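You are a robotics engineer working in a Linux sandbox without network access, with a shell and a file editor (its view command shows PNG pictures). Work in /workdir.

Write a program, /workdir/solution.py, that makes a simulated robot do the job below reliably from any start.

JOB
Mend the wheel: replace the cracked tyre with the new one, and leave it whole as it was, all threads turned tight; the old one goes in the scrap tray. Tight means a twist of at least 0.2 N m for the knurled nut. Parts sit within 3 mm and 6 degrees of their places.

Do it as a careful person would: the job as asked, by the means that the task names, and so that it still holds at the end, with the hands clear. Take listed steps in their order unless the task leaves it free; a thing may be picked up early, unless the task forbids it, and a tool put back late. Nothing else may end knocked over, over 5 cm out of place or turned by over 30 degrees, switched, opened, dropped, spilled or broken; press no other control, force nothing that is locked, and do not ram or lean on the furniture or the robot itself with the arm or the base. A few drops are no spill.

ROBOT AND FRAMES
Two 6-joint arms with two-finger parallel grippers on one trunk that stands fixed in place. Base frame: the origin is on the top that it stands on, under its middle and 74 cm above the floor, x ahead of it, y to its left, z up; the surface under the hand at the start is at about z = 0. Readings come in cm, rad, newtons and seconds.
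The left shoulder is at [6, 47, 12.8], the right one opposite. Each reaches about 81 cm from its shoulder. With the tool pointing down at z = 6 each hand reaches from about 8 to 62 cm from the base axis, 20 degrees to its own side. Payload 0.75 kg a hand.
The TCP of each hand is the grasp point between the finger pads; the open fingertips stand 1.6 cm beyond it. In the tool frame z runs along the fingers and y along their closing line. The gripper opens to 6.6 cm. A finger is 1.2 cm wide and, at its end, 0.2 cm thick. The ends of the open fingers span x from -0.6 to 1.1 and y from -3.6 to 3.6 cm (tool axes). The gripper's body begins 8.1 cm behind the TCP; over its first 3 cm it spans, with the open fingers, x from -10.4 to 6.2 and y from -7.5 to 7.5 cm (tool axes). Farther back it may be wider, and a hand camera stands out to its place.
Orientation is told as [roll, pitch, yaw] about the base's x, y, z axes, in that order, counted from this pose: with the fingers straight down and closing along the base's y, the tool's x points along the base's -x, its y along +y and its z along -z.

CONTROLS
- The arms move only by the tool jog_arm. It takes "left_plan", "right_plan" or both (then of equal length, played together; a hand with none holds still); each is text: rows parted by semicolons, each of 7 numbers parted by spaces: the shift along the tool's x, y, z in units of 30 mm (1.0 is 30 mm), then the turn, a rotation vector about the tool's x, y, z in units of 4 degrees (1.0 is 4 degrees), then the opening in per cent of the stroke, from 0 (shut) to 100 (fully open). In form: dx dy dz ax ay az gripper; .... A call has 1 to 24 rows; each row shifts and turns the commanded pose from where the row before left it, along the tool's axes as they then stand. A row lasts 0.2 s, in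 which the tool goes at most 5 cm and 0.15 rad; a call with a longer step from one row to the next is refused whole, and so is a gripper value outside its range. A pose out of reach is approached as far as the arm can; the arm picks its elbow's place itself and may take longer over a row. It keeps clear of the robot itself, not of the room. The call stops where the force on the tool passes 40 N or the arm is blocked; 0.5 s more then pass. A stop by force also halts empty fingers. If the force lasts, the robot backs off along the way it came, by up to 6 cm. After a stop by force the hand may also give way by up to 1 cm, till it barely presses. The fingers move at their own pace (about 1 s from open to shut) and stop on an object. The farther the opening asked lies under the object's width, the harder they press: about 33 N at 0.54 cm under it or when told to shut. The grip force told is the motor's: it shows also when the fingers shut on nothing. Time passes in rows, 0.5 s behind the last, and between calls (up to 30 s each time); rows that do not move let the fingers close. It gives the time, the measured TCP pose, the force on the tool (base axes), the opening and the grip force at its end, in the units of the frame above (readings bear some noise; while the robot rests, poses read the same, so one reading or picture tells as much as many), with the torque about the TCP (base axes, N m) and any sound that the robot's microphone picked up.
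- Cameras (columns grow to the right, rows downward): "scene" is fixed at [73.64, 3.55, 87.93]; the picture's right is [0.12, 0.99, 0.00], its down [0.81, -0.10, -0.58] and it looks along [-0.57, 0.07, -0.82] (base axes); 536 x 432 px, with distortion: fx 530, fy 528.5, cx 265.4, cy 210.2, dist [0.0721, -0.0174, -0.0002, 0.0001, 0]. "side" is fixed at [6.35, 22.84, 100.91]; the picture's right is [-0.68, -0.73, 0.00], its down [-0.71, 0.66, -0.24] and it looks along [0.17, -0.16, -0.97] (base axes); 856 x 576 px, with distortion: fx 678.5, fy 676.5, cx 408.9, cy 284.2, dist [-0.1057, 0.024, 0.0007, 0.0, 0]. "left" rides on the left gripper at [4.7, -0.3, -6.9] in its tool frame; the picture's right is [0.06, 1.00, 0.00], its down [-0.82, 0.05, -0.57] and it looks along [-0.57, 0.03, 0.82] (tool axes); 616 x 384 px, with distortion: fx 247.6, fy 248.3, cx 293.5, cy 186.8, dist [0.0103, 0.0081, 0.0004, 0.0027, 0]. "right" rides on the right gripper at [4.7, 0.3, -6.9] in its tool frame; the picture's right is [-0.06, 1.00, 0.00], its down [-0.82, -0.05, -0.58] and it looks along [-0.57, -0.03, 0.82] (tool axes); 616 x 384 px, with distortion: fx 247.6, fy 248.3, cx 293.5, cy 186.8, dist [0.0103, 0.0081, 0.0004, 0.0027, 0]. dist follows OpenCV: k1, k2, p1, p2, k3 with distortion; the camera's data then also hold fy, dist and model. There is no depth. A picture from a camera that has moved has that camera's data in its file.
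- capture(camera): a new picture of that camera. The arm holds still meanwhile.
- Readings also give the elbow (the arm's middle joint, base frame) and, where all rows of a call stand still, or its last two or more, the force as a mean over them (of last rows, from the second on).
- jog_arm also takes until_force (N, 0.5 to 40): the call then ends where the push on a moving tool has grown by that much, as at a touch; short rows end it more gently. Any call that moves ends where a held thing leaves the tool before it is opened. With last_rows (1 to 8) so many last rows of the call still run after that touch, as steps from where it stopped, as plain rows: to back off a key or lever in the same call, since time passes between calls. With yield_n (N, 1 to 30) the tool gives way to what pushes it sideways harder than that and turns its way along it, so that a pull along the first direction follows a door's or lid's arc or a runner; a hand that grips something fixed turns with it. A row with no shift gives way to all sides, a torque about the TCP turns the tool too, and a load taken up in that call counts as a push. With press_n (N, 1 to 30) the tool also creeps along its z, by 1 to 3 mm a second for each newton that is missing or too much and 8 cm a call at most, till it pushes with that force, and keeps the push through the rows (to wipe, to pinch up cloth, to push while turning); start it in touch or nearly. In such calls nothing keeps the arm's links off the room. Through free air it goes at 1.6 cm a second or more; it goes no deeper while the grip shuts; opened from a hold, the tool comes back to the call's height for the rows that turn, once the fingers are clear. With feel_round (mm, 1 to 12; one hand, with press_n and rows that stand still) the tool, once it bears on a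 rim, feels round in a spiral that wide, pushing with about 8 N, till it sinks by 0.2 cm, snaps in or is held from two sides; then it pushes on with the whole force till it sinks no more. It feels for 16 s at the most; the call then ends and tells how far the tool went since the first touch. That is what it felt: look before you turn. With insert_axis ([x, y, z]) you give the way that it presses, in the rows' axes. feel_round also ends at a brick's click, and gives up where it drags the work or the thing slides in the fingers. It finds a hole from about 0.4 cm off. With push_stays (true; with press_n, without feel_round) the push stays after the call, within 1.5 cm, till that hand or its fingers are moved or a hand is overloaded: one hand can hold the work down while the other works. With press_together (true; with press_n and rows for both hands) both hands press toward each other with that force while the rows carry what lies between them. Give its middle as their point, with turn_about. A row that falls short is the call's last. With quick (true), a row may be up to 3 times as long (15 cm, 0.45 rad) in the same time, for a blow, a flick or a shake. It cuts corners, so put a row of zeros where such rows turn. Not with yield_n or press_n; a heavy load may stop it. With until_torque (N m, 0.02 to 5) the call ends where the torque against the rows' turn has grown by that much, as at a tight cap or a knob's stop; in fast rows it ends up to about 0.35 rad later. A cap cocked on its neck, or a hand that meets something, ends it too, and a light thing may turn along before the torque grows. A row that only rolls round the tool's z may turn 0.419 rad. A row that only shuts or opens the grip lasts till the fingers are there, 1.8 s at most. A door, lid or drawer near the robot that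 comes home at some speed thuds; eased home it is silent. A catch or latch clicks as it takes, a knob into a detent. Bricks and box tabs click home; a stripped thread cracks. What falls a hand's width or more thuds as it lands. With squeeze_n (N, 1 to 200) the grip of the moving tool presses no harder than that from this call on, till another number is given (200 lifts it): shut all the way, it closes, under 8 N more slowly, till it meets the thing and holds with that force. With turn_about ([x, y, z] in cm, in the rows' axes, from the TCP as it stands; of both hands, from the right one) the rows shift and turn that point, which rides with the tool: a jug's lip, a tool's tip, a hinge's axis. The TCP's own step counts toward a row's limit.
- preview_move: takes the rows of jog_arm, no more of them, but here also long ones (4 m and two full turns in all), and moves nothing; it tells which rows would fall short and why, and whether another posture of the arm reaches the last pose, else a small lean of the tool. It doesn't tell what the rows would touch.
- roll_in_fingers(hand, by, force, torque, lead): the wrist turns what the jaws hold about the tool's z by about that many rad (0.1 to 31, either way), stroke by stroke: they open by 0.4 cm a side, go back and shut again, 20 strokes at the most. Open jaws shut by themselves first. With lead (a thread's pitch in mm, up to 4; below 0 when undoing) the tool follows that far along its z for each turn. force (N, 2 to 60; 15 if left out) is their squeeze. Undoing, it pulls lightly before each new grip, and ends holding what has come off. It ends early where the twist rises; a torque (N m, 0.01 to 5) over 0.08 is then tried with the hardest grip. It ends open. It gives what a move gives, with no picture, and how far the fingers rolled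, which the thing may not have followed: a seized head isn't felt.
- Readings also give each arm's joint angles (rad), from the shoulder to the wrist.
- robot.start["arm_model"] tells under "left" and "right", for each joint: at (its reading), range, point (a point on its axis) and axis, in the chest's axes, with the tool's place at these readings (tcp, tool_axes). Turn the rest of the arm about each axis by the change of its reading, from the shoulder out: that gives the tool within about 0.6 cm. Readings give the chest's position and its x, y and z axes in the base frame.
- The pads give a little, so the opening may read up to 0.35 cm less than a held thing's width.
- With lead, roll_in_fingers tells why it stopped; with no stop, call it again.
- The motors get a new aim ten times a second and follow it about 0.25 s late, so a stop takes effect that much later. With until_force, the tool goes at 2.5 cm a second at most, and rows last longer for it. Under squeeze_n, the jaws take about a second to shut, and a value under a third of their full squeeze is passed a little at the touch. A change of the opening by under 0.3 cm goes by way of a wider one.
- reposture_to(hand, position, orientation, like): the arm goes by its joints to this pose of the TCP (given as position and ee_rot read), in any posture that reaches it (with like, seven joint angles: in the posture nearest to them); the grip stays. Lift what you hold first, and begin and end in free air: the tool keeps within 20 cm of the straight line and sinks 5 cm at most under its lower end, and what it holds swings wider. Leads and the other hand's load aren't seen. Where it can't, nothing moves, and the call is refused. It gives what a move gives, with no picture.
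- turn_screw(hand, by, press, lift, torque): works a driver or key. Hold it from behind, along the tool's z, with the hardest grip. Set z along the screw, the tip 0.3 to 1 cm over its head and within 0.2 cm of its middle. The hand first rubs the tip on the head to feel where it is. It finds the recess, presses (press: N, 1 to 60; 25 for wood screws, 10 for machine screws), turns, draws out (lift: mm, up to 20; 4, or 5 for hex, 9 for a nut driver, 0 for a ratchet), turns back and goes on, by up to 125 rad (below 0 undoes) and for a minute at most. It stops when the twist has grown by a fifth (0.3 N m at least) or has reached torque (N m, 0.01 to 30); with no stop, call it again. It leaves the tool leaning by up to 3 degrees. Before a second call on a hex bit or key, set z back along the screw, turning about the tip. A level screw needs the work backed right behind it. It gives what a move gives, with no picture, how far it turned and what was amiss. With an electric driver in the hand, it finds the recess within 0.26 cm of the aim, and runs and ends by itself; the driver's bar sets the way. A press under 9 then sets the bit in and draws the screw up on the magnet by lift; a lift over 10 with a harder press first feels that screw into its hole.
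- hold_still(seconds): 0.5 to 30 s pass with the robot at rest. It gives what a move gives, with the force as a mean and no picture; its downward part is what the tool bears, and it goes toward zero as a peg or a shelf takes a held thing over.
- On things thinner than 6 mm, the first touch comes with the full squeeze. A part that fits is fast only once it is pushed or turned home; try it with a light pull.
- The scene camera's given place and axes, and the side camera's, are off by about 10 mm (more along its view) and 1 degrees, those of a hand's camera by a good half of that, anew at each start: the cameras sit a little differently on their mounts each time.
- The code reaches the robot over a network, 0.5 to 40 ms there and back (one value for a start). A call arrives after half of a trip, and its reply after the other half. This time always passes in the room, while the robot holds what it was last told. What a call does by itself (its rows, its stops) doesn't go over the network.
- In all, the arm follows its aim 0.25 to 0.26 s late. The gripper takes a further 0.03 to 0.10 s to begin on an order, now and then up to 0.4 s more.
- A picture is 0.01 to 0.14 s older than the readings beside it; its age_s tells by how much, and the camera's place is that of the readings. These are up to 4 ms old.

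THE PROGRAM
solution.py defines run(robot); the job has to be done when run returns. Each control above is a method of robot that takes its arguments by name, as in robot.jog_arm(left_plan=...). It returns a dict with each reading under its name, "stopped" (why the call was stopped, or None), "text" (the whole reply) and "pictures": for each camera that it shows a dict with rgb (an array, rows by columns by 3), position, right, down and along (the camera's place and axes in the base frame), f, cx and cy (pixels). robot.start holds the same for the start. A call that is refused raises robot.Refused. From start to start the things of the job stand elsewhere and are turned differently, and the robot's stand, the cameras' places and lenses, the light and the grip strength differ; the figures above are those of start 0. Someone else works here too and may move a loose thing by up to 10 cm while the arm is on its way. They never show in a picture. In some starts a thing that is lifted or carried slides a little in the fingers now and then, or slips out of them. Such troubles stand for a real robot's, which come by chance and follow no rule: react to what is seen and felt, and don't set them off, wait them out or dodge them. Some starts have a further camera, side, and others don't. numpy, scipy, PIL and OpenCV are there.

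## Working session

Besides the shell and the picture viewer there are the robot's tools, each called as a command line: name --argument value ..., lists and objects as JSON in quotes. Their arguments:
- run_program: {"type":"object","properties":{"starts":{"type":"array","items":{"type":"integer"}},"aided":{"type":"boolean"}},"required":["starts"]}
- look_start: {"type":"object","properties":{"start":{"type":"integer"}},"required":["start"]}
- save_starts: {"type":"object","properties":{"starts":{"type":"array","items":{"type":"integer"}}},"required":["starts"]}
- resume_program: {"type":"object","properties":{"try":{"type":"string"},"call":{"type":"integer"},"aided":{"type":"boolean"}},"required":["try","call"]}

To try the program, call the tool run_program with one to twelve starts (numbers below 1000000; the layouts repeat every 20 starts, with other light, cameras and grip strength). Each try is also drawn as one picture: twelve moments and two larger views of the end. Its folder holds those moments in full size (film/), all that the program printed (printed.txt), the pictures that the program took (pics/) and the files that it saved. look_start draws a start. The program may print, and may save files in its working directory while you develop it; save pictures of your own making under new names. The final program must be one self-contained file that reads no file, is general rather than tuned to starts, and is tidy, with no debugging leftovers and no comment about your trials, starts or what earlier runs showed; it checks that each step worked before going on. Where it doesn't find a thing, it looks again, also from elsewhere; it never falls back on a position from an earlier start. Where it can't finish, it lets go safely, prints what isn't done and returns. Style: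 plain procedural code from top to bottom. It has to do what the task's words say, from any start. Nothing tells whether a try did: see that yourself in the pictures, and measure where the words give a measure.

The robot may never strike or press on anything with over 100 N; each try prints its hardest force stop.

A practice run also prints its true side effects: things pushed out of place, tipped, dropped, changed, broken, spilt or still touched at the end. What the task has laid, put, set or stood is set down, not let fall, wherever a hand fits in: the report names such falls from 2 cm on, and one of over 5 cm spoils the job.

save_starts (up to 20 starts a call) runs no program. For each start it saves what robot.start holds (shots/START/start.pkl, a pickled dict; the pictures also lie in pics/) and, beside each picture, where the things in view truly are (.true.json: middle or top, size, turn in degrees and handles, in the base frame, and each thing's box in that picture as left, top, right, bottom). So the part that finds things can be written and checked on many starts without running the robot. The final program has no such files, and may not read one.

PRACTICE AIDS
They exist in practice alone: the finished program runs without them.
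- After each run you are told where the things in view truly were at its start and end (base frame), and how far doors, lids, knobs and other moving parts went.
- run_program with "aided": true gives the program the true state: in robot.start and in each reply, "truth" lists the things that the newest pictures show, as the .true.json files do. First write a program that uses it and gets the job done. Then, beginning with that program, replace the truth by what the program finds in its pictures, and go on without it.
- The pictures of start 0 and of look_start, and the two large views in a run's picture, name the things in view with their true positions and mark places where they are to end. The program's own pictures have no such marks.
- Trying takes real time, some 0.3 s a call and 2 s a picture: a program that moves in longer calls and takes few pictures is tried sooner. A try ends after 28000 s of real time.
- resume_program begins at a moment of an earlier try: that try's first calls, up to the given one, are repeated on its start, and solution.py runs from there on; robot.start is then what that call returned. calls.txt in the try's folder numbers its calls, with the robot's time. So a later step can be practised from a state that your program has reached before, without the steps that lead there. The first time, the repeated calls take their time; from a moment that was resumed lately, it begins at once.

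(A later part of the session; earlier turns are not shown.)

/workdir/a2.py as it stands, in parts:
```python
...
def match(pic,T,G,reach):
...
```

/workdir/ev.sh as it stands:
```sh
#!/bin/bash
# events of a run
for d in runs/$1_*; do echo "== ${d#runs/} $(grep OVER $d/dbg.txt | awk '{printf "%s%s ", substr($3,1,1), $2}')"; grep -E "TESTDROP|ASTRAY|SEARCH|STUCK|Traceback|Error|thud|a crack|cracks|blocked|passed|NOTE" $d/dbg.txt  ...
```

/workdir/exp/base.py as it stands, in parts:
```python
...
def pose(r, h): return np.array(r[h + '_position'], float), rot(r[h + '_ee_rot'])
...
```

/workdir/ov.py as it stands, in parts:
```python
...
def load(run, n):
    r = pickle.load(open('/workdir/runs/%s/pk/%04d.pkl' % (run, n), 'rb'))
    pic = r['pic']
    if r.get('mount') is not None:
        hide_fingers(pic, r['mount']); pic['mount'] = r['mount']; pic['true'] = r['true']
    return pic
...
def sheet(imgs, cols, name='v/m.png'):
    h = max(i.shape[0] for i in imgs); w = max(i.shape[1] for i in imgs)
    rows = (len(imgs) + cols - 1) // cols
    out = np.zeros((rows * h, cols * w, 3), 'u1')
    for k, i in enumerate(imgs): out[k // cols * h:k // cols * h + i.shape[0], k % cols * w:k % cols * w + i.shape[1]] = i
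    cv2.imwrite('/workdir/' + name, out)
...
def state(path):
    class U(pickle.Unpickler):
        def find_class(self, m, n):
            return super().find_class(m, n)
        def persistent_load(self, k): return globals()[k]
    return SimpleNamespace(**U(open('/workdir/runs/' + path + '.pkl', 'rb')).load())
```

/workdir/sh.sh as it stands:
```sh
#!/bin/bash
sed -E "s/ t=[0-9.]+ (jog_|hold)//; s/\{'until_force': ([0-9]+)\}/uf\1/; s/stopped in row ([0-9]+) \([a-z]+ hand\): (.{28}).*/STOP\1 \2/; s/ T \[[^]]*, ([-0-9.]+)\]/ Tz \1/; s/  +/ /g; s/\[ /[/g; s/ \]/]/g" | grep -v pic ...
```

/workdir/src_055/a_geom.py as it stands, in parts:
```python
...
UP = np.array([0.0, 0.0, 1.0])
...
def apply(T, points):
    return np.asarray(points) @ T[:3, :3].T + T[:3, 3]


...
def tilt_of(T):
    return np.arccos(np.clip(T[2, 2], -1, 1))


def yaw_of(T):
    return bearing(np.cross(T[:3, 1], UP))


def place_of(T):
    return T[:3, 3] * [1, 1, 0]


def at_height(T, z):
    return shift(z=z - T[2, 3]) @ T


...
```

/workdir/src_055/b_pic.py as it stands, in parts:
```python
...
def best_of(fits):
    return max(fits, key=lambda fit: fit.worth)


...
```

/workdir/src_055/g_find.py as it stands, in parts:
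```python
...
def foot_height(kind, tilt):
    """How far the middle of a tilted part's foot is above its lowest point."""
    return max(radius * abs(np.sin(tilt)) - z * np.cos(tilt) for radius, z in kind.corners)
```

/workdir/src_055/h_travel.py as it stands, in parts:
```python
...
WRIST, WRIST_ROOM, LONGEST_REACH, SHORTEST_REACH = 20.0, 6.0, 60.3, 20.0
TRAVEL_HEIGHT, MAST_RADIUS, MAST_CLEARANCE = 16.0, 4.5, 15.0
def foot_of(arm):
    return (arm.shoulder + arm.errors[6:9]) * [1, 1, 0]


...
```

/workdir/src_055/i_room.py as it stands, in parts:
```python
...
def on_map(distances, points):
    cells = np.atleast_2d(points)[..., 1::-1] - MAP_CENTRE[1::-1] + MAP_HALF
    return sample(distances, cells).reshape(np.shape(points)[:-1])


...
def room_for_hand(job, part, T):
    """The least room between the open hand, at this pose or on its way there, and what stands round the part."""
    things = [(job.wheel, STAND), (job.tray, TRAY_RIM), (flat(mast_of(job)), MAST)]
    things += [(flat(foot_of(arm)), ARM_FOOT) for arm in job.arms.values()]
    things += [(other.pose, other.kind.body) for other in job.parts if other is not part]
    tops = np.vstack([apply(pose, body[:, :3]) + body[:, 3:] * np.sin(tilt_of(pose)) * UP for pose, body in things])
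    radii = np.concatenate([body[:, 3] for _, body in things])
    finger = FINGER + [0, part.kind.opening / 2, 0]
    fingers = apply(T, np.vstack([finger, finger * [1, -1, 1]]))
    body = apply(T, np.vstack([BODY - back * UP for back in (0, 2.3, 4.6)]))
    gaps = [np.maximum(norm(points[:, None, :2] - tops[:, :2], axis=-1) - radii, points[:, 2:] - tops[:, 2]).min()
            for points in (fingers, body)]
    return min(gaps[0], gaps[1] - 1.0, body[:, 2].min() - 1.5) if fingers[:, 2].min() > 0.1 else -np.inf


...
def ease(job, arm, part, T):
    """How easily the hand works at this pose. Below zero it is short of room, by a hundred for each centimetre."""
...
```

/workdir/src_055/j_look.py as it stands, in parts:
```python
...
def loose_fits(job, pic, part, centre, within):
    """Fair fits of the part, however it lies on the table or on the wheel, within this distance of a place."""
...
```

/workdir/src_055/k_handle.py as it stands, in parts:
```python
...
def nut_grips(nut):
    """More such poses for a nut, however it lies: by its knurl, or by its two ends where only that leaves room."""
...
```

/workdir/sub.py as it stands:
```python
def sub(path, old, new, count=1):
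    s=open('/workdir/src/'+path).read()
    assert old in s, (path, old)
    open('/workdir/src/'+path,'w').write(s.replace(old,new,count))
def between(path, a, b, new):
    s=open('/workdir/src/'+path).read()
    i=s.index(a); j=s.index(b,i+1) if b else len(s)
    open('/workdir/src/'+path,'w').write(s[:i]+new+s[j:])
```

run_program --starts '[100,101,102,103,104,105,106,107,108,109,110,111]' --aided true

```text
start 100: the program ran to its end; ended at 1135 s after 757 calls; force stops 0; side effects: none; picture: runs/055_start100/film.png
truly, at the start (base frame, cm): new tyre middle [27.8, -15.2, 1.5], turned -81.0 degrees; clamp plate middle [31.5, 5.5, 9.9], turned -90.0 degrees; knurled nut middle [35.5, 5.5, 10.7], turned -90.0 degrees; knurled nut middle [29.5, 9.0, 10.7], turned -90.0 degrees; knurled nut middle [29.5, 2.0, 10.7], turned -90.0 degrees; cracked tyre middle [31.5, 5.5, 7.3], turned -90.0 degrees; scrap top [34.0, 33.5, 0.4], turned -90.0 degrees; scrap tray middle [34.0, 33.5, 1.5], turned -90.0 degrees; leaflet middle [56.7, 11.2, 13.3], turned -90.0 degrees
truly, at the end (base frame, cm): new tyre middle [31.4, 5.6, 7.3], turned -105.0 degrees; clamp plate middle [31.6, 5.5, 9.9], turned -90.0 degrees; knurled nut middle [35.5, 5.5, 10.7], turned 29.0 degrees; knurled nut middle [29.5, 9.0, 10.7], turned 69.0 degrees; knurled nut middle [29.5, 2.0, 10.7], turned 20.0 degrees; cracked tyre middle [33.8, 33.5, 1.9], turned -91.0 degrees; scrap top [34.0, 33.5, 0.4], turned -90.0 degrees; scrap tray middle [34.0, 33.5, 1.5], turned -90.0 degrees; leaflet middle [56.7, 11.2, 13.3], turned -90.0 degrees
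The wheel is mended.

start 101: the program ran to its end; ended at 988 s after 654 calls; force stops 0; side effects: none; picture: runs/055_start101/film.png
truly, at the start (base frame, cm): new tyre middle [20.4, -26.5, 1.5], turned 7.0 degrees; clamp plate middle [31.5, -4.5, 9.9], turned -90.0 degrees; knurled nut middle [35.5, -4.5, 10.7], turned -90.0 degrees; knurled nut middle [29.5, -1.0, 10.7], turned -90.0 degrees; knurled nut middle [29.5, -8.0, 10.7], turned -90.0 degrees; cracked tyre middle [31.5, -4.5, 7.3], turned -90.0 degrees; scrap top [34.0, 23.5, 0.4], turned -90.0 degrees; scrap tray middle [34.0, 23.5, 1.5], turned -90.0 degrees; leaflet middle [57.3, -2.2, 13.3], turned -83.0 degrees
truly, at the end (base frame, cm): new tyre middle [31.5, -4.6, 7.3], turned -52.0 degrees; clamp plate middle [31.6, -4.5, 9.9], turned -90.0 degrees; knurled nut middle [35.5, -4.5, 10.7], turned 34.0 degrees; knurled nut middle [29.5, -1.0, 10.7], turned 69.0 degrees; knurled nut middle [29.5, -8.0, 10.7], turned 42.0 degrees; cracked tyre middle [34.3, 23.7, 1.9], turned -149.0 degrees; scrap top [34.1, 23.7, 0.4], turned -90.0 degrees; scrap tray middle [34.1, 23.7, 1.5], turned -90.0 degrees
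The wheel is mended.

start 102: the program ran to its end; ended at 1036 s after 668 calls; force stops 0; side effects: none; picture: runs/055_start102/film.png
truly, at the start (base frame, cm): new tyre middle [13.5, -21.6, 1.5], turned -149.0 degrees; clamp plate middle [21.5, 0.5, 9.9], turned -90.0 degrees; knurled nut middle [25.5, 0.5, 10.7], turned -90.0 degrees; knurled nut middle [19.5, 4.0, 10.7], turned -90.0 degrees; knurled nut middle [19.5, -3.0, 10.7], turned -90.0 degrees; cracked tyre middle [21.5, 0.5, 7.3], turned -90.0 degrees; scrap top [24.0, 28.5, 0.4], turned -90.0 degrees; leaflet middle [51.9, -5.9, 13.3], turned -74.0 degrees; scrap tray middle [24.0, 28.5, 1.5], turned -90.0 degrees
truly, at the end (base frame, cm): new tyre middle [21.5, 0.5, 7.3], turned 105.0 degrees; clamp plate middle [21.5, 0.4, 9.9], turned -91.0 degrees; knurled nut middle [25.5, 0.5, 10.7], turned 36.0 degrees; knurled nut middle [19.5, 4.0, 10.7], turned 76.0 degrees; knurled nut middle [19.5, -3.0, 10.7], turned -58.0 degrees; cracked tyre middle [24.1, 28.4, 1.9], turned 164.0 degrees; scrap top [24.0, 28.5, 0.4], turned -90.0 degrees; scrap tray middle [24.0, 28.5, 1.5], turned -90.0 degrees; leaflet middle [51.9, -5.9, 13.3], turned -74.0 degrees
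The wheel is mended.

start 103: the program ran to its end; ended at 1053 s after 696 calls; force stops 0; side effects: none; picture: runs/055_start103/film.png
truly, at the start (base frame, cm): new tyre middle [11.9, -26.0, 1.5], turned -158.0 degrees; clamp plate middle [26.5, 5.5, 9.9], turned -90.0 degrees; knurled nut middle [30.5, 5.5, 10.7], turned -90.0 degrees; knurled nut middle [24.5, 9.0, 10.7], turned -90.0 degrees; knurled nut middle [24.5, 2.0, 10.7], turned -90.0 degrees; cracked tyre middle [26.5, 5.5, 7.3], turned -90.0 degrees; scrap top [29.0, 33.5, 0.4], turned -90.0 degrees; leaflet middle [53.0, -4.0, 13.3], turned -89.0 degrees; scrap tray middle [29.0, 33.5, 1.5], turned -90.0 degrees
truly, at the end (base frame, cm): new tyre middle [26.5, 5.4, 7.3], turned 111.0 degrees; clamp plate middle [26.6, 5.4, 9.9], turned -90.0 degrees; knurled nut middle [30.5, 5.5, 10.7], turned 65.0 degrees; knurled nut middle [24.5, 9.0, 10.7], turned 65.0 degrees; knurled nut middle [24.5, 2.0, 10.7], turned -136.0 degrees; cracked tyre middle [28.9, 33.9, 1.9], turned 0.0 degrees; scrap top [29.2, 33.7, 0.4], turned -90.0 degrees; scrap tray middle [29.2, 33.7, 1.5], turned -90.0 degrees; leaflet middle [53.0, -4.0, 13.3], turned -89.0 degrees; induction plate middle [21.5, -80.0, 14.3], turned -90.0 degrees
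The wheel is mended.

start 104: the program ran to its end; ended at 1084 s after 706 calls; force stops 0; side effects: none; picture: runs/055_start104/film.png
truly, at the start (base frame, cm): new tyre middle [29.4, -26.2, 1.5], turned -115.0 degrees; clamp plate middle [26.5, -4.5, 9.9], turned -90.0 degrees; knurled nut middle [30.5, -4.5, 10.7], turned -90.0 degrees; knurled nut middle [24.5, -1.0, 10.7], turned -90.0 degrees; knurled nut middle [24.5, -8.0, 10.7], turned -90.0 degrees; cracked tyre middle [26.5, -4.5, 7.3], turned -90.0 degrees; scrap top [29.0, 23.5, 0.4], turned -90.0 degrees; scrap tray middle [29.0, 23.5, 1.5], turned -90.0 degrees; leaflet middle [56.3, 1.5, 13.3], turned -105.0 degrees
truly, at the end (base frame, cm): new tyre middle [26.4, -4.6, 7.3], turned -82.0 degrees; clamp plate middle [26.4, -4.4, 9.9], turned -90.0 degrees; knurled nut middle [30.5, -4.5, 10.7], turned 43.0 degrees; knurled nut middle [24.5, -1.0, 10.7], turned 128.0 degrees; knurled nut middle [24.5, -8.0, 10.7], turned 57.0 degrees; cracked tyre middle [29.4, 22.9, 1.9], turned -63.0 degrees; scrap top [29.1, 23.2, 0.4], turned -90.0 degrees; scrap tray middle [29.1, 23.2, 1.5], turned -90.0 degrees
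The wheel is mended.

start 105: the program ran to its end; ended at 1041 s after 676 calls; force stops 0; side effects: none; picture: runs/055_start105/film.png
truly, at the start (base frame, cm): new tyre middle [14.5, -28.4, 1.5], turned 23.0 degrees; clamp plate middle [16.5, -4.5, 9.9], turned -90.0 degrees; knurled nut middle [20.5, -4.5, 10.7], turned -90.0 degrees; knurled nut middle [14.5, -1.0, 10.7], turned -90.0 degrees; knurled nut middle [14.5, -8.0, 10.7], turned -90.0 degrees; cracked tyre middle [16.5, -4.5, 7.3], turned -90.0 degrees; scrap top [19.0, 23.5, 0.4], turned -90.0 degrees; leaflet middle [44.1, 0.0, 13.3], turned -83.0 degrees; scrap tray middle [19.0, 23.5, 1.5], turned -90.0 degrees
truly, at the end (base frame, cm): new tyre middle [16.6, -4.4, 7.3], turned -97.0 degrees; clamp plate middle [16.5, -4.5, 9.9], turned -90.0 degrees; knurled nut middle [20.5, -4.5, 10.7], turned -75.0 degrees; knurled nut middle [14.5, -1.0, 10.7], turned -176.0 degrees; knurled nut middle [14.5, -8.0, 10.7], turned 74.0 degrees; cracked tyre middle [19.1, 23.5, 1.9], turned 163.0 degrees; scrap top [19.0, 23.5, 0.4], turned -90.0 degrees; scrap tray middle [19.0, 23.5, 1.5], turned -90.0 degrees; leaflet middle [44.1, 0.0, 13.3], turned -83.0 degrees
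The wheel is mended.

start 106: the program ran to its end; ended at 1077 s after 610 calls; force stops 0; side effects: none; picture: runs/055_start106/film.png
truly, at the start (base frame, cm): new tyre middle [25.6, -27.2, 1.5], turned -141.0 degrees; clamp plate middle [26.5, -4.5, 9.9], turned -90.0 degrees; knurled nut middle [30.5, -4.5, 10.7], turned -90.0 degrees; knurled nut middle [24.5, -1.0, 10.7], turned -90.0 degrees; knurled nut middle [24.5, -8.0, 10.7], turned -90.0 degrees; cracked tyre middle [26.5, -4.5, 7.3], turned -90.0 degrees; scrap top [29.0, 23.5, 0.4], turned -90.0 degrees; scrap tray middle [29.0, 23.5, 1.5], turned -90.0 degrees; leaflet middle [56.0, -10.0, 13.3], turned -87.0 degrees
truly, at the end (base frame, cm): new tyre middle [26.6, -4.5, 7.3], turned -82.0 degrees; clamp plate middle [26.4, -4.6, 9.9], turned -91.0 degrees; knurled nut middle [30.5, -4.5, 10.7], turned 124.0 degrees; knurled nut middle [48.0, 31.3, 1.4], turned 148.0 degrees; knurled nut middle [26.8, -12.8, 2.2], turned -153.0 degrees; cracked tyre middle [28.9, 23.2, 1.9], turned -106.0 degrees; scrap top [29.0, 23.5, 0.4], turned -90.0 degrees; scrap tray middle [29.0, 23.5, 1.5], turned -90.0 degrees; leaflet middle [56.0, -10.0, 13.3], turned -87.0 degrees
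Stopped: the nut is nowhere to be seen. Not done: fit and tighten the nuts.

start 107: the program ran to its end; ended at 476 s after 273 calls; force stops 0; side effects: none; picture: runs/055_start107/film.png
truly, at the start (base frame, cm): new tyre middle [23.5, -26.5, 1.5], turned 144.0 degrees; clamp plate middle [26.5, 5.5, 9.9], turned -90.0 degrees; knurled nut middle [30.5, 5.5, 10.7], turned -90.0 degrees; knurled nut middle [24.5, 9.0, 10.7], turned -90.0 degrees; knurled nut middle [24.5, 2.0, 10.7], turned -90.0 degrees; cracked tyre middle [26.5, 5.5, 7.3], turned -90.0 degrees; scrap top [29.0, 33.5, 0.4], turned -90.0 degrees; scrap tray middle [29.0, 33.5, 1.5], turned -90.0 degrees; leaflet middle [53.3, 6.0, 13.3], turned -86.0 degrees
truly, at the end (base frame, cm): new tyre middle [23.5, -26.5, 1.5], turned 144.0 degrees; clamp plate middle [9.8, 18.3, 1.1], turned -120.0 degrees; knurled nut middle [36.5, 50.7, 1.4], turned 129.0 degrees; knurled nut middle [44.7, 49.5, 1.4], turned 154.0 degrees; knurled nut middle [17.6, -13.1, 1.4], turned 120.0 degrees; cracked tyre middle [29.0, 33.4, 3.2], turned 178.0 degrees; scrap top [29.3, 35.7, 0.4], turned -88.0 degrees; scrap tray middle [29.3, 35.7, 1.5], turned -88.0 degrees; leaflet middle [53.3, 6.0, 13.3], turned -86.0 degrees; induction plate middle [21.5, -80.0, 14.3], turned -90.0 degrees
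Stopped: there is no place for the cracked tyre. Not done: scrap the cracked tyre, fit the new tyre, fit the plate, fit and tighten the nuts.

start 108: the program ran to its end; ended at 249 s after 132 calls; force stops 0; side effects: none; picture: runs/055_start108/film.png
truly, at the start (base frame, cm): new tyre middle [25.5, -26.5, 1.5], turned -33.0 degrees; clamp plate middle [26.5, -4.5, 9.9], turned -90.0 degrees; knurled nut middle [30.5, -4.5, 10.7], turned -90.0 degrees; knurled nut middle [24.5, -1.0, 10.7], turned -90.0 degrees; knurled nut middle [24.5, -8.0, 10.7], turned -90.0 degrees; cracked tyre middle [26.5, -4.5, 7.3], turned -90.0 degrees; scrap top [29.0, 23.5, 0.4], turned -90.0 degrees; scrap tray middle [29.0, 23.5, 1.5], turned -90.0 degrees; leaflet middle [55.6, 5.0, 13.3], turned -90.0 degrees
truly, at the end (base frame, cm): new tyre middle [25.5, -26.5, 1.5], turned -33.0 degrees; clamp plate middle [26.5, -4.5, 9.9], turned -90.0 degrees; knurled nut middle [11.7, -17.4, 1.4], turned 142.0 degrees; knurled nut middle [38.7, -15.3, 1.4], turned 27.0 degrees; knurled nut middle [24.5, -8.0, 10.7], turned -90.0 degrees; cracked tyre middle [26.5, -4.5, 7.3], turned -90.0 degrees; scrap top [29.0, 23.5, 0.4], turned -90.0 degrees; scrap tray middle [29.0, 23.5, 1.5], turned -90.0 degrees; leaflet middle [55.6, 5.0, 13.3], turned -90.0 degrees
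Stopped: the nut lies where no hand can take it. Not done: take the nuts off, take the plate off, scrap the cracked tyre, fit the new tyre, fit the plate, fit and tighten the nuts.

start 109: the program ran to its end; ended at 1105 s after 729 calls; force stops 0; side effects: none; picture: runs/055_start109/film.png
truly, at the start (base frame, cm): new tyre middle [28.9, -23.2, 1.5], turned 142.0 degrees; clamp plate middle [26.5, 0.5, 9.9], turned -90.0 degrees; knurled nut middle [30.5, 0.5, 10.7], turned -90.0 degrees; knurled nut middle [24.5, 4.0, 10.7], turned -90.0 degrees; knurled nut middle [24.5, -3.0, 10.7], turned -90.0 degrees; cracked tyre middle [26.5, 0.5, 7.3], turned -90.0 degrees; scrap top [29.0, 28.5, 0.4], turned -90.0 degrees; scrap tray middle [29.0, 28.5, 1.5], turned -90.0 degrees; leaflet middle [55.6, 3.1, 13.3], turned -100.0 degrees
truly, at the end (base frame, cm): new tyre middle [26.4, 0.6, 7.3], turned -173.0 degrees; clamp plate middle [26.6, 0.6, 9.9], turned -90.0 degrees; knurled nut middle [30.5, 0.5, 10.7], turned -52.0 degrees; knurled nut middle [24.5, 4.0, 10.7], turned 42.0 degrees; knurled nut middle [24.5, -3.0, 10.7], turned 62.0 degrees; cracked tyre middle [29.0, 28.7, 1.9], turned -45.0 degrees; scrap top [29.0, 28.5, 0.4], turned -90.0 degrees; scrap tray middle [29.0, 28.5, 1.5], turned -90.0 degrees; leaflet middle [55.6, 3.1, 13.3], turned -100.0 degrees
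The wheel is mended.

start 110: the program ran to its end; ended at 1047 s after 678 calls; force stops 0; side effects: none; picture: runs/055_start110/film.png
truly, at the start (base frame, cm): new tyre middle [18.0, -26.2, 1.5], turned -57.0 degrees; clamp plate middle [21.5, -4.5, 9.9], turned -90.0 degrees; knurled nut middle [25.5, -4.5, 10.7], turned -90.0 degrees; knurled nut middle [19.5, -1.0, 10.7], turned -90.0 degrees; knurled nut middle [19.5, -8.0, 10.7], turned -90.0 degrees; cracked tyre middle [21.5, -4.5, 7.3], turned -90.0 degrees; scrap top [24.0, 23.5, 0.4], turned -90.0 degrees; leaflet middle [49.3, -9.3, 13.3], turned -89.0 degrees; scrap tray middle [24.0, 23.5, 1.5], turned -90.0 degrees
truly, at the end (base frame, cm): new tyre middle [21.4, -4.4, 7.3], turned -123.0 degrees; clamp plate middle [21.4, -4.5, 9.9], turned -91.0 degrees; knurled nut middle [25.5, -4.5, 10.7], turned 161.0 degrees; knurled nut middle [19.5, -1.0, 10.7], turned 31.0 degrees; knurled nut middle [19.5, -8.0, 10.7], turned 61.0 degrees; cracked tyre middle [23.8, 23.5, 1.9], turned -106.0 degrees; scrap top [24.0, 23.5, 0.4], turned -90.0 degrees; scrap tray middle [24.0, 23.5, 1.5], turned -90.0 degrees; leaflet middle [49.3, -9.3, 13.3], turned -89.0 degrees
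The wheel is mended.

start 111: the program ran to its end; ended at 1126 s after 728 calls; force stops 0; side effects: none; picture: runs/055_start111/film.png
truly, at the start (base frame, cm): new tyre middle [14.1, -28.4, 1.5], turned -77.0 degrees; clamp plate middle [16.5, -4.5, 9.9], turned -90.0 degrees; knurled nut middle [20.5, -4.5, 10.7], turned -90.0 degrees; knurled nut middle [14.5, -1.0, 10.7], turned -90.0 degrees; knurled nut middle [14.5, -8.0, 10.7], turned -90.0 degrees; cracked tyre middle [16.5, -4.5, 7.3], turned -90.0 degrees; scrap top [19.0, 23.5, 0.4], turned -90.0 degrees; leaflet middle [42.3, 0.4, 13.3], turned -95.0 degrees; scrap tray middle [19.0, 23.5, 1.5], turned -90.0 degrees
truly, at the end (base frame, cm): new tyre middle [16.4, -4.6, 7.3], turned 163.0 degrees; clamp plate middle [16.5, -4.5, 9.9], turned -90.0 degrees; knurled nut middle [20.5, -4.5, 10.7], turned 171.0 degrees; knurled nut middle [14.5, -1.0, 10.7], turned 7.0 degrees; knurled nut middle [14.5, -8.0, 10.7], turned -36.0 degrees; cracked tyre middle [19.0, 23.3, 1.9], turned -144.0 degrees; scrap top [19.0, 23.5, 0.4], turned -90.0 degrees; scrap tray middle [19.0, 23.5, 1.5], turned -90.0 degrees; leaflet middle [42.3, 0.4, 13.3], turned -95.0 degrees
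The wheel is mended.
```

```bash
cd /workdir; ./ev.sh 055 120; grep -c "leant" runs/055_*/dbg.txt | grep -v ":0"
```

```text
== 055_start100 n0.50 n0.05 p-0.02 n0.12 n0.55 n0.06 n0.10 
#60 t=114.1 jog_ r [30.87 -4.05 16.13] yaw 56.8 lean [ 0.2 -1. ] F [5.1 6.7 1.4] T [-0.07, 0.11, 0.01] gap 4.09 0.1  hea
   TESTDROP nut [30.72 -4.29 14.12] 
   ASTRAY nut 
   SEARCH nut 
   SEARCH nut 
   TESTDROP new tyre [ 26.67 -15.08   8.27] 
   ASTRAY new tyre 
   SEARCH new tyre 
#300 t=529.0 jog_ r [33.37 -6.49 16.44] yaw 35.8 lean [-0.1  0.9] F [-3.1 -3.8 -2.2] T [0.01, -0.09, -0.01] gap 3.39 0.1
   TESTDROP new tyre [29.42 -1.32 14.42] 
   ASTRAY new tyre 
   SEARCH new tyre 
#328 t=557.5 jog_ r [ 35.62 -19.25  16.17] yaw 51.3 lean [1.  1.2] F [ 1.2  0.4 -3.4] T [0.07, -0.15, -0.03] gap 3.41 0.
   TESTDROP new tyre [ 30.44 -15.19  14.72] 
   ASTRAY new tyre 
   SEARCH new tyre 
   NOTE askew nut 54.76082825913248
   ASTRAY nut 
   SEARCH nut 
== 055_start101 n-0.08 p-0.03 n0.18 n0.25 n0.64 n0.09 
   TESTDROP plate [31.39 -9.87 14.48] 
   ASTRAY plate 
   SEARCH plate 
#193 t=371.9 jog_ r [ 35.35 -29.4   16.12] yaw 24.3 lean [-0.2  1.8] F [5.1 2.  0.6] T [-0.04, 0.11, 0.0] gap 3.4 0.0  h
   TESTDROP plate [ 35.27 -29.39  13.9 ] 
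   ASTRAY plate 
   SEARCH plate 
   TESTDROP cracked tyre [29.6  -3.22 15.08] 
   ASTRAY cracked tyre 
   SEARCH cracked tyre 
   NOTE binds 0.18
#270 t=465.7 jog_ l [35.9  22.61 16.77] yaw -40.6 lean [ 0.7 -2.7] F [ 5.3 -4.7  0.2] T [0.06, 0.05, -0.01] gap 3.4 0.2 
   TESTDROP cracked tyre [31.2  17.87 14.7 ] 
   ASTRAY cracked tyre 
   SEARCH cracked tyre 
== 055_start102 n-0.11 p-0.01 n0.12 n0.09 n0.24 
#149 t=320.9 jog_ r [ 26.66 -15.77  16.23] yaw -22.3 lean [-2.7  0.7] F [3.6 4.6 1.6] T [0.0, -0.02, 0.0] gap 4.1 0.1  h
   TESTDROP nut [ 26.45 -15.75  13.76] 
   ASTRAY nut 
   SEARCH nut 
#172 t=354.5 jog_ r [ 28.   -17.59  17.3 ] yaw 91.3 lean [ 0.5 -1.3] F [ 2.3  3.7 -0.7] T [0.12, -0.04, -0.01] gap 4.12 
   TESTDROP nut [ 27.97 -15.87  15.81] 
   ASTRAY nut 
   SEARCH nut 
   TESTDROP new tyre [ 14.33 -18.95  11.37] 
   ASTRAY new tyre 
   SEARCH new tyre 
   TESTDROP new tyre [ 14.51 -18.56  14.38] 
   ASTRAY new tyre 
   SEARCH new tyre 
   NOTE askew nut 28.401292979545843
   ASTRAY nut 
   SEARCH nut 
== 055_start103 n-0.05 p-0.02 n0.14 n0.07 n0.11 
   TESTDROP nut [ 22.03 -14.94   0.89] 
   ASTRAY nut 
   SEARCH nut 
#206 t=398.9 jog_ l [48.68 49.96 15.  ] yaw 0.2 lean [-0.9 -3.2] F [-7.  -0.8 -2. ] T [0.07, -0.12, -0.01] gap 3.4 0.0  
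   TESTDROP plate [48.72 49.86 12.71] 
   ASTRAY plate 
   SEARCH plate 
#256 t=461.4 jog_ l [31.5  26.96 16.37] yaw 30.7 lean [ 0.1 -1. ] F [ 3.9 -2.5  0.7] T [0.02, -0.08, -0.04] gap 3.37 0.1
   TESTDROP cracked tyre [27.84 32.46 14.4 ] 
   ASTRAY cracked tyre 
   SEARCH cracked tyre 
#277 t=484.4 jog_ l [32.9  38.18  6.69] yaw -45.2 lean [ 0.7 -0.2] F [ 1.4 -0.4  2.6] T [0.11, 0.02, -0.02] gap 3.38 0.0
   TESTDROP cracked tyre [28.09 33.75  4.66] 
   ASTRAY cracked tyre 
   SEARCH cracked tyre 
   NOTE not in place cracked tyre [27.49 33.9   0.76] [27.71 33.84  0.4 ]
   ASTRAY cracked tyre 
   SEARCH cracked tyre 
== 055_start104 n-0.03 p-0.01 n0.21 n0.75 n0.20 n0.11 
#63 t=125.7 jog_ l [36.35 26.15 15.72] yaw -30.4 lean [-0.1 -0.8] F [ 4.4 -2.1  0.7] T [0.03, 0.07, -0.03] gap 4.12 0.1 
   TESTDROP nut [36.26 26.19 13.35] 
   ASTRAY nut 
   SEARCH nut 
#85 t=151.9 jog_ l [42.01 37.98  9.95] yaw -15.1 lean [-0.5 -0.2] F [-0.1  0.3  1.5] T [-0.02, 0.1, 0.04] gap 4.06 0.1  
   TESTDROP nut [41.99 37.97  7.22] 
   ASTRAY nut 
   SEARCH nut 
   TESTDROP plate [ 28.08 -16.43  14.07] 
   ASTRAY plate 
   SEARCH plate 
   NOTE binds 0.15
   TESTDROP cracked tyre [25.75 10.4  15.33] 
   ASTRAY cracked tyre 
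   SEARCH cracked tyre 
== 055_start105 n-0.04 p-0.00 n0.05 n0.12 n0.11 
#62 t=120.8 jog_ r [ -5.77 -19.02  16.25] yaw 179.7 lean [-2.4  0.4] F [-1.9  4.6  0.8] T [0.12, 0.06, -0.02] gap 4.09 0
   TESTDROP nut [ -5.77 -19.02  13.55] 
   ASTRAY nut 
   SEARCH nut 
   TESTDROP nut [ -4.59 -18.42   5.25] 
   ASTRAY nut 
   SEARCH nut 
#221 t=414.7 jog_ r [ 37.86 -42.72  15.22] yaw 0.4 lean [-1.2  2.7] F [-2.9 -1.2 -0.8] T [-0.03, 0.09, 0.01] gap 3.42 0.
   TESTDROP plate [ 37.82 -42.57  13.02] 
   ASTRAY plate 
   SEARCH plate 
#242 t=434.0 jog_ r [ 34.6  -36.91  15.89] yaw 7.9 lean [-0.2 -0.3] F [ 0.5  0.1 -4.2] T [0.1, -0.15, -0.01] gap 3.4 0.0
   TESTDROP plate [ 34.57 -36.91  13.78] 
   ASTRAY plate 
   SEARCH plate 
   SEARCH nut 
== 055_start106 n0.22 p-0.04 n0.06 
   ASTRAY cracked tyre 
   SEARCH cracked tyre 
   TESTDROP new tyre [ 25.93 -27.24   8.64] 
   ASTRAY new tyre 
   SEARCH new tyre 
   TESTDROP plate [26.42 -4.73 13.4 ] 
   ASTRAY plate 
   SEARCH plate 
#474 t=738.4 jog_ r [25.02 -8.   15.19] yaw 65.3 lean [ 1.5 -2.2] F [-2.2 -4.5 -0.6] T [0.12, -0.01, -0.03] gap 4.15 0.1
   TESTDROP nut [25.09 -8.05 12.68] 
   ASTRAY nut 
   SEARCH nut 
STUCK the nut is nowhere to be seen 
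== 055_start107 
   TESTDROP cracked tyre [27.99 20.86 14.57] 
   ASTRAY cracked tyre 
   SEARCH cracked tyre 
   NOTE tray missed
STUCK there is no place for the cracked tyre 
== 055_start108 
   TESTDROP nut [ 37.93 -42.99   0.88] 
#116 t=228.7 jog_ r [ 36.08 -29.95  10.04] yaw -30.0 lean [ 1.7 -0.8] F [-0.1 -0.5  1.3] T [-0.09, 0.07, 0.0] gap 4.09 0
   TESTDROP nut [ 36.07 -30.01   7.1 ] 
   ASTRAY nut 
   SEARCH nut 
STUCK the nut lies where no hand can take it 
== 055_start109 n-0.01 p-0.02 n0.01 n-0.02 n0.62 n0.08 
#58 t=119.0 jog_ l [39.27 29.17 15.62] yaw -20.1 lean [ 0.1 -0.8] F [ 5.5 -1.8  1.2] T [0.05, 0.07, -0.02] gap 4.17 0.1 
   TESTDROP nut [39.28 29.11 13.14] 
   ASTRAY nut 
   SEARCH nut 
   SEARCH nut 
   TESTDROP nut [ 18.84 -13.5   13.63] 
   ASTRAY nut 
   SEARCH nut 
#158 t=289.4 jog_ r [ 15.49 -18.93  17.37] yaw 76.4 lean [-0.   0.4] F [-1.1 -2.9 -1. ] T [-0.03, -0.01, 0.03] gap 4.11 
   TESTDROP nut [ 14.91 -20.99  15.97] 
   ASTRAY nut 
   SEARCH nut 
   TESTDROP cracked tyre [25.96 -0.79 14.75] 
   ASTRAY cracked tyre 
   SEARCH cracked tyre 
   ASTRAY cracked tyre 
   SEARCH cracked tyre 
== 055_start110 n0.47 n0.05 p0.00 n0.03 n0.01 n0.10 
   TESTDROP plate [ 40.2  -47.04   1.07] 
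#190 t=380.0 jog_ r [ 36.75 -41.52  16.4 ] yaw 4.2 lean [ 1.6 -0.3] F [3.3 1.  1.3] T [0.02, 0.02, 0.02] gap 3.47 0.1  h
   TESTDROP plate [ 36.92 -41.5   14.21] 
   ASTRAY plate 
   SEARCH plate 
#218 t=413.4 jog_ r [ 33.88 -46.87  16.06] yaw 5.0 lean [-0.  -0.5] F [ 4.2 -0.7  0.9] T [0.02, -0.16, -0.05] gap 3.41 0
   TESTDROP plate [ 33.84 -46.88  13.83] 
   ASTRAY plate 
   SEARCH plate 
   TESTDROP new tyre [24.77 -5.64 14.58] 
   ASTRAY new tyre 
   SEARCH new tyre 
== 055_start111 n-0.05 p0.00 n0.15 n0.73 n0.13 n0.26 
#161 t=341.4 jog_ r [ 29.99 -26.8   16.31] yaw 40.1 lean [-0.5  1.8] F [3.7 3.2 0.8] T [-0.13, 0.08, 0.03] gap 4.15 0.1 
   TESTDROP nut [ 29.97 -26.78  13.9 ] 
   ASTRAY nut 
   SEARCH nut 
   SEARCH nut 
   TESTDROP cracked tyre [17.59 -2.92 15.12] 
   ASTRAY cracked tyre 
   SEARCH cracked tyre 
   TESTDROP cracked tyre [17.9  -3.22 14.93] 
   ASTRAY cracked tyre 
   SEARCH cracked tyre 
   SEARCH cracked tyre 
   SEARCH cracked tyre 
   TESTDROP cracked tyre [22.59  3.32 16.26] 
   ASTRAY cracked tyre 
   SEARCH cracked tyre 
   NOTE askew nut 29.071198105954807
   ASTRAY nut 
   SEARCH nut 
```

```bash
cd /workdir && sed -n '/TESTDROP/,$p' runs/055_start107/dbg.txt | grep -v "cand" | ./sh.sh 130 | grep -v "^#" | head -40; sed -n '/ASTRAY/,$p' runs/055_start108/dbg.txt | ./sh.sh 130 | head -20; grep STATE runs/055_start10[678]/dbg.txt | grep drop; python3 - <<'EOF'
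from ov import *
ims=[]
for run,k in (('055_start106',-1),('055_start107',-1),('055_start108',-1)):
    im=cv2.imread('runs/%s/film.png'%run); ims.append(im[600:,:640])
pk=sorted(int(f[-8:-4]) for f in glob.glob('runs/055_start108/pk/*'))
ims.append(load('055_start108',pk[-1])['rgb'][...,::-1])
sheet(ims,2)
EOF
```

```text
 TESTDROP cracked tyre [27.99 20.86 14.57] [('cracked t', [30.2, 17.0, 4.7], -54.0, 26)]
 ASTRAY cracked tyre [('new tyre', [23.5, -26.5, 1.5], 144.0, 0), ('clamp pla', [9.8, 18.3, 1.1], -120.0, 0), ('knurled n', [36.5,
STATE drop230 after call 230
 SEARCH cracked tyre [('new tyre', [23.5, -26.5, 1.5], 144.0, 0), ('clamp pla', [9.8, 18.3, 1.1], -120.0, 0), ('knurled n', [36.5,
 found cracked tyre 159 1.00 [29.07 16.56 3.35] tilt 26.3
 grip left [22.81 18.9 5.11] yaw 80 lean 26 20.6
 found cracked tyre 93 1.00 [29. 16.65 3.29] tilt 26.5
 grip left [22.76 19.03 5.05] yaw 80 lean 27 20.4
 see cracked tyre 43 1.00 [29.22 16.74 3.29] tilt 26.1
 see cracked tyre 44 1.00 [29.28 16.8 3.3] tilt 25.7
 held cracked tyre 34 1.00 [-0.05 0.13 -0.06 0.25 0.36 -0.] tilt 0.5
 held cracked tyre 34 1.00 [-0.04 -0.02 -0.01 -0.12 0.28 0.] tilt 0.8
 tray 2 0.15 [28.63 33.62 0. -0. -0. 1.08] [4.83 840.62]
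 down [-0.07 -0.01 3.73]
 down [0.02 0.03 3.52]
 down [-0.02 0.03 3.21]
 down [0.06 0.04 2.9]
 down [0.1 0.07 2.75]
 down [0.1 0.07 2.49]
 down [0.12 0.05 2.11]
 down [0.07 0.03 1.77]
 down [0.11 0.03 1.45]
 down [0.11 0.01 1.27]
 down [0.11 0.02 1.02]
 down [0.09 -0.01 0.74]
 held cracked tyre 26 0.74 [-0.06 0.27 -0.16 0.11 -5.74 -0.] tilt 5.0
 NOTE tray missed
STUCK there is no place for the cracked tyre [('new tyre', [23.5, -26.5, 1.5], 144.0, 0), ('clamp pla', [9.8, 18.3, 1.1], -120.0, 
 down [-0.01 0. 1.31]
 down [-0.01 0.01 1.22]
 ASTRAY nut [('new tyre', [25.5, -26.5, 1.5], -33.0, 0), ('clamp pla', [26.5, -4.5, 9.9], -90.0, 0), ('knurled n', [11.7, -17.4, 1
#120 r [36.01 -29.95 9.77] yaw -29.9 lean [1.2 -0.8] F [1. 0.6 0.4] Tz 0.06 gap 4.38 0.2 
#121 r [36. -29.96 9.76] yaw -29.9 lean [1.2 -0.8] F [0. 0.9 1.7] Tz 0.05 gap 4.38 0.0 
STATE drop121 after call 121
 SEARCH nut [('new tyre', [25.5, -26.5, 1.5], -33.0, 0), ('clamp pla', [26.5, -4.5, 9.9], -90.0, 0), ('knurled n', [11.7, -17.4, 1
#123 r [35.9 -29.98 15.65] yaw -29.9 lean [0.7 -1.] F [-0.3 0.5 -3.3] Tz 0.0 gap 4.38 0.1 
#124 r [33.31 -31.35 19.98] yaw 26.3 lean [0.3 -0.2] F [1.4 1. -2.5] Tz -0.01 gap 6.56 0.0 
 cand 2 0.00 [36.04 -29.94 7.1] tilt 0.3
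 cand 0 0.00 [31.67 -1.88 10.] tilt 0.0
 cand 0 0.00 [25.7 -5.39 10.] tilt 0.0
 cand 44 0.38 [46.81 -11.51 0.81] tilt 71.8
 cand 25 0.00 [23.46 -12.36 1.32] tilt 90.1
 cand 47 0.42 [64.45 -13.65 0.66] tilt 71.9
 cand 28 0.27 [34.6 -12.42 0.64] tilt 71.9
 cand 17 0.00 [25.04 -16.81 0.8] tilt 71.9
#126 r [36.7 -33.01 20.13] yaw 100.8 lean [-0.2 0.4] F [-2.9 -0.5 -0.4] Tz -0.03 gap 6.56 0.0 
 cand 18 0.00 [35.96 -30.02 7.02] tilt 0.3
 cand 9 0.00 [31.65 -1.82 10.13] tilt 0.0
 cand 47 0.39 [25.72 -5.68 9.52] tilt 0.2
 cand 112 1.00 [39.9 -13.19 2.65] tilt 180.0
runs/055_start106/dbg.txt:STATE drop212 after call 212
runs/055_start106/dbg.txt:STATE drop274 after call 274
runs/055_start106/dbg.txt:STATE drop353 after call 353
runs/055_start106/dbg.txt:STATE drop479 after call 479
runs/055_start107/dbg.txt:STATE drop230 after call 230
runs/055_start108/dbg.txt:STATE drop121 after call 121
```

View /workdir/v/m.png

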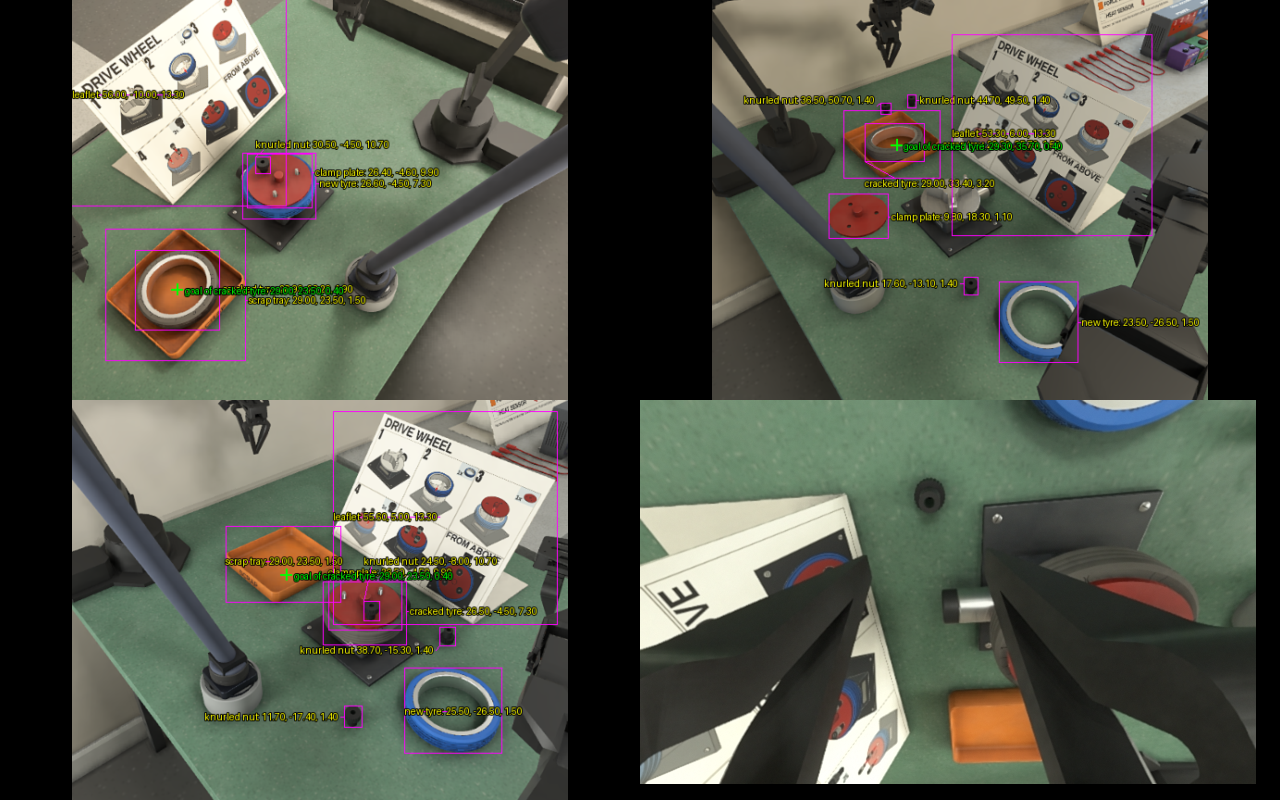

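```bash
cd /workdir && sed -n '/cand 112 1.00/,$p' runs/055_start108/dbg.txt | ./sh.sh 130 | head; cat > t25.py <<'EOF'
from ov import *
job=state('055_start108/drop121'); pic=load('055_start108',127)
nut=[n for n in job.nuts if not n.fitted and n.pose[2,3]>3][0]
def say(*a): pass
import ov; ov.say=say
f=best_of(loose_fits(job,pic,nut,place_of(nut.pose),30)); nut.pose=f.pose; print(f.pose, job.wheel[:3,3], foot_of(job.arms['right']))
arm=job.arms['right']
for T,ag in nut_grips(nut)[::6]:
    poses = T, at_height(T, TRAVEL_HEIGHT)
    print(T[:3,3], np.degrees(yaw_of(T)).round(), np.degrees(np.pi-tilt_of(T)).round(), 'ease %.1f room %.2f'%(ease(job,arm,nut,T), room_for_hand(job,nut,T)), [round(min(s(arm,p) for p in poses),2) for s in (reach_to_spare,bend_to_spare)], on_map(job.headroom, apply(T, [[0, 0, 0], -WRIST * UP])))
EOF
python3 t25.py
```

```text
 cand 112 1.00 [39.9 -13.19 2.65] tilt 180.0
 found nut 112 1.00 [39.9 -13.19 2.65] tilt 180.0
 grip right [39.89 -13.61 2.03] yaw 89 lean 45 -50.4
#128 r [39.78 -13.46 16.01] yaw 89.3 lean [0. -0.2] F [-4. -3.9 -2.4] Tz -0.02 gap 4.37 0.0 
 cand 93 1.00 [39.92 -12.72 2.46] tilt 179.5
 found nut 93 1.00 [39.92 -12.72 2.46] tilt 179.5
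STUCK the nut lies where no hand can take it [('new tyre', [25.5, -26.5, 1.5], -33.0, 0), ('clamp pla', [26.5, -4.5, 9.9], -90.0, 
#131 r [39.8 -13.46 16.02] yaw 89.0 lean [0.1 -0.2] F [-2.9 -2.7 -0.2] Tz 0.01 gap 5.98 0.0 
#132 r [33.72 -34.57 23.97] yaw 20.0 lean [0.4 0.] F [3.5 1.2 2.1] Tz 0.01 gap 5.98 0.1 
[[ -0.996   0.095   0.001  39.903]
 [  0.095   0.996  -0.    -13.187]
 [ -0.001   0.     -1.      2.649]
 [  0.      0.      0.      1.   ]] [27.671 -1.909  0.   ] [  7.54  -44.198   0.   ]
[ 40.204 -13.194   1.858] -1.0 0.0 ease 15.6 room 1.78 [np.float64(6.0), np.float64(0.6)] [7.515 7.515]
[ 40.195 -13.116   1.858] 14.0 0.0 ease 12.0 room 0.52 [np.float64(6.0), np.float64(0.6)] [7.534 7.534]
[ 40.167 -13.043   1.858] 29.0 0.0 ease 11.2 room 0.16 [np.float64(6.0), np.float64(0.6)] [7.547 7.547]
[ 40.121 -12.979   1.858] 44.0 0.0 ease 12.8 room 0.61 [np.float64(6.0), np.float64(0.6)] [7.566 7.566]
[ 40.06  -12.93    1.858] 59.0 0.0 ease 11.4 room 0.21 [np.float64(6.0), np.float64(0.6)] [7.622 7.622]
[ 39.988 -12.899   1.858] 74.0 0.0 ease 11.2 room 0.16 [np.float64(6.0), np.float64(0.6)] [7.678 7.678]
[ 39.911 -12.887   1.858] 89.0 0.0 ease 13.0 room 0.57 [np.float64(6.0), np.float64(0.6)] [7.766 7.766]
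[ 39.833 -12.895   1.858] 104.0 0.0 ease -34.2 room -0.34 [np.float64(6.0), np.float64(0.6)] [7.835 7.835]
[ 39.76  -12.923   1.858] 119.0 0.0 ease -34.2 room -0.34 [np.float64(6.0), np.float64(0.6)] [7.935 7.935]
[ 39.697 -12.97    1.858] 134.0 0.0 ease -34.2 room -0.34 [np.float64(6.0), np.float64(0.6)] [8.003 8.003]
[ 39.648 -13.031   1.858] 149.0 0.0 ease -34.2 room -0.34 [np.float64(6.0), np.float64(0.6)] [8.047 8.047]
[ 39.616 -13.102   1.858] 164.0 0.0 ease -34.2 room -0.34 [np.float64(6.0), np.float64(0.6)] [8.09 8.09]
[ 39.604 -13.18    1.858] 179.0 0.0 ease 14.5 room 0.16 [np.float64(6.0), np.float64(0.6)] [8.14 8.14]
[ 39.612 -13.257   1.858] -166.0 0.0 ease 14.4 room 0.16 [np.float64(6.0), np.float64(0.61)] [8.121 8.121]
[ 39.641 -13.33    1.858] -151.0 0.0 ease -inf room 0.16 [np.float64(6.0), np.float64(0.61)] [8.108 8.108]
[ 39.687 -13.394   1.858] -136.0 0.0 ease -inf room 0.80 [np.float64(6.0), np.float64(0.61)] [8.089 8.089]
[ 39.748 -13.443   1.858] -121.0 0.0 ease -inf room 0.18 [np.float64(6.0), np.float64(0.61)] [8.033 8.033]
[ 39.82  -13.474   1.858] -106.0 0.0 ease 10.5 room 0.19 [np.float64(6.0), np.float64(0.61)] [7.977 7.977]
[ 39.897 -13.486   1.858] -91.0 0.0 ease 13.0 room 1.09 [np.float64(6.0), np.float64(0.6)] [7.889 7.889]
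[ 39.975 -13.478   1.858] -76.0 0.0 ease 17.8 room 2.65 [np.float64(6.0), np.float64(0.6)] [7.82 7.82]
[ 40.048 -13.45    1.858] -61.0 0.0 ease 16.1 room 2.57 [np.float64(6.0), np.float64(0.6)] [7.721 7.721]
[ 40.111 -13.404   1.858] -46.0 0.0 ease 16.2 room 2.56 [np.float64(6.0), np.float64(0.6)] [7.652 7.652]
[ 40.16  -13.343   1.858] -31.0 0.0 ease 18.4 room 2.47 [np.float64(6.0), np.float64(0.6)] [7.608 7.608]
[ 40.192 -13.271   1.858] -16.0 0.0 ease 16.6 room 2.75 [np.float64(6.0), np.float64(0.6)] [7.565 7.565]
```

```bash
cd /workdir && python3 - <<'EOF'
from sub import *
sub('i_room.py','''    return min(gaps[0], gaps[1] - 1.0, body[:, 2].min() - 1.5) if fingers[:, 2].min() > 0.1 else -np.inf
''','''    floor = min(0, part.pose[2, 3] - foot_height(part.kind, tilt_of(part.pose)))
    return min(gaps[0], gaps[1] - 1.0, body[:, 2].min() - 1.5) if fingers[:, 2].min() > floor + 0.1 else -np.inf
''')
EOF
grep -h "found new tyre" runs/036*/dbg.txt runs/055*/dbg.txt | sed -E 's/.*\[ *([-0-9.]+) +([-0-9.]+) +([-0-9.]+) *\].*/\3/' | sort -n | head -8 | tr '\n' ' '; echo; for d in runs/055* runs/036*; do echo "${d#runs/} $(grep '   tray' $d/dbg.txt | awk '{printf "%s/%s ", $2,$3}')"; done; python3 - <<'EOF'
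from ov import *
import re
ims=[]
for run in ('055_start107','055_start100','055_start102','036_start43'):
    L=open('runs/%s/dbg.txt'%run).read().split('\n')
    n=[int(re.match(r'#(\d+)',a)[1]) for a,b in zip(L,L[1:]) if 'picture' in a and b.startswith('   tray')][-1]
    ims.append(load(run,n)['rgb'][...,::-1])
sheet(ims,2)
EOF
```

```text
-0.16 -0.15 -0.13 -0.13 -0.12 -0.11 -0.1 -0.1 
055_start100 113/1.00 6/1.00 
055_start101 107/1.00 19/1.00 
055_start102 73/0.99 11/1.00 
055_start103 119/1.00 15/1.00 15/1.00 
055_start104 126/1.00 17/1.00 
055_start105 73/0.95 17/1.00 
055_start106 127/1.00 11/1.00 
055_start107 107/1.00 2/0.15 
055_start108 
055_start109 110/1.00 12/1.00 
055_start110 117/1.00 12/1.00 
055_start111 101/1.00 15/1.00 
036_start40 123/1.00 19/1.00 
036_start41 94/1.00 14/1.00 
036_start42 114/1.00 11/1.00 
036_start43 100/1.00 19/1.00 
036_start44 110/1.00 13/1.00 
036_start45 111/1.00 14/1.00 
036_start46 107/1.00 11/0.92 
036_start47 123/1.00 19/1.00 
036_start48 105/1.00 14/1.00 
036_start49 116/1.00 16/1.00 
036_start50 119/1.00 15/1.00 
036_start51 111/1.00 16/1.00 
```

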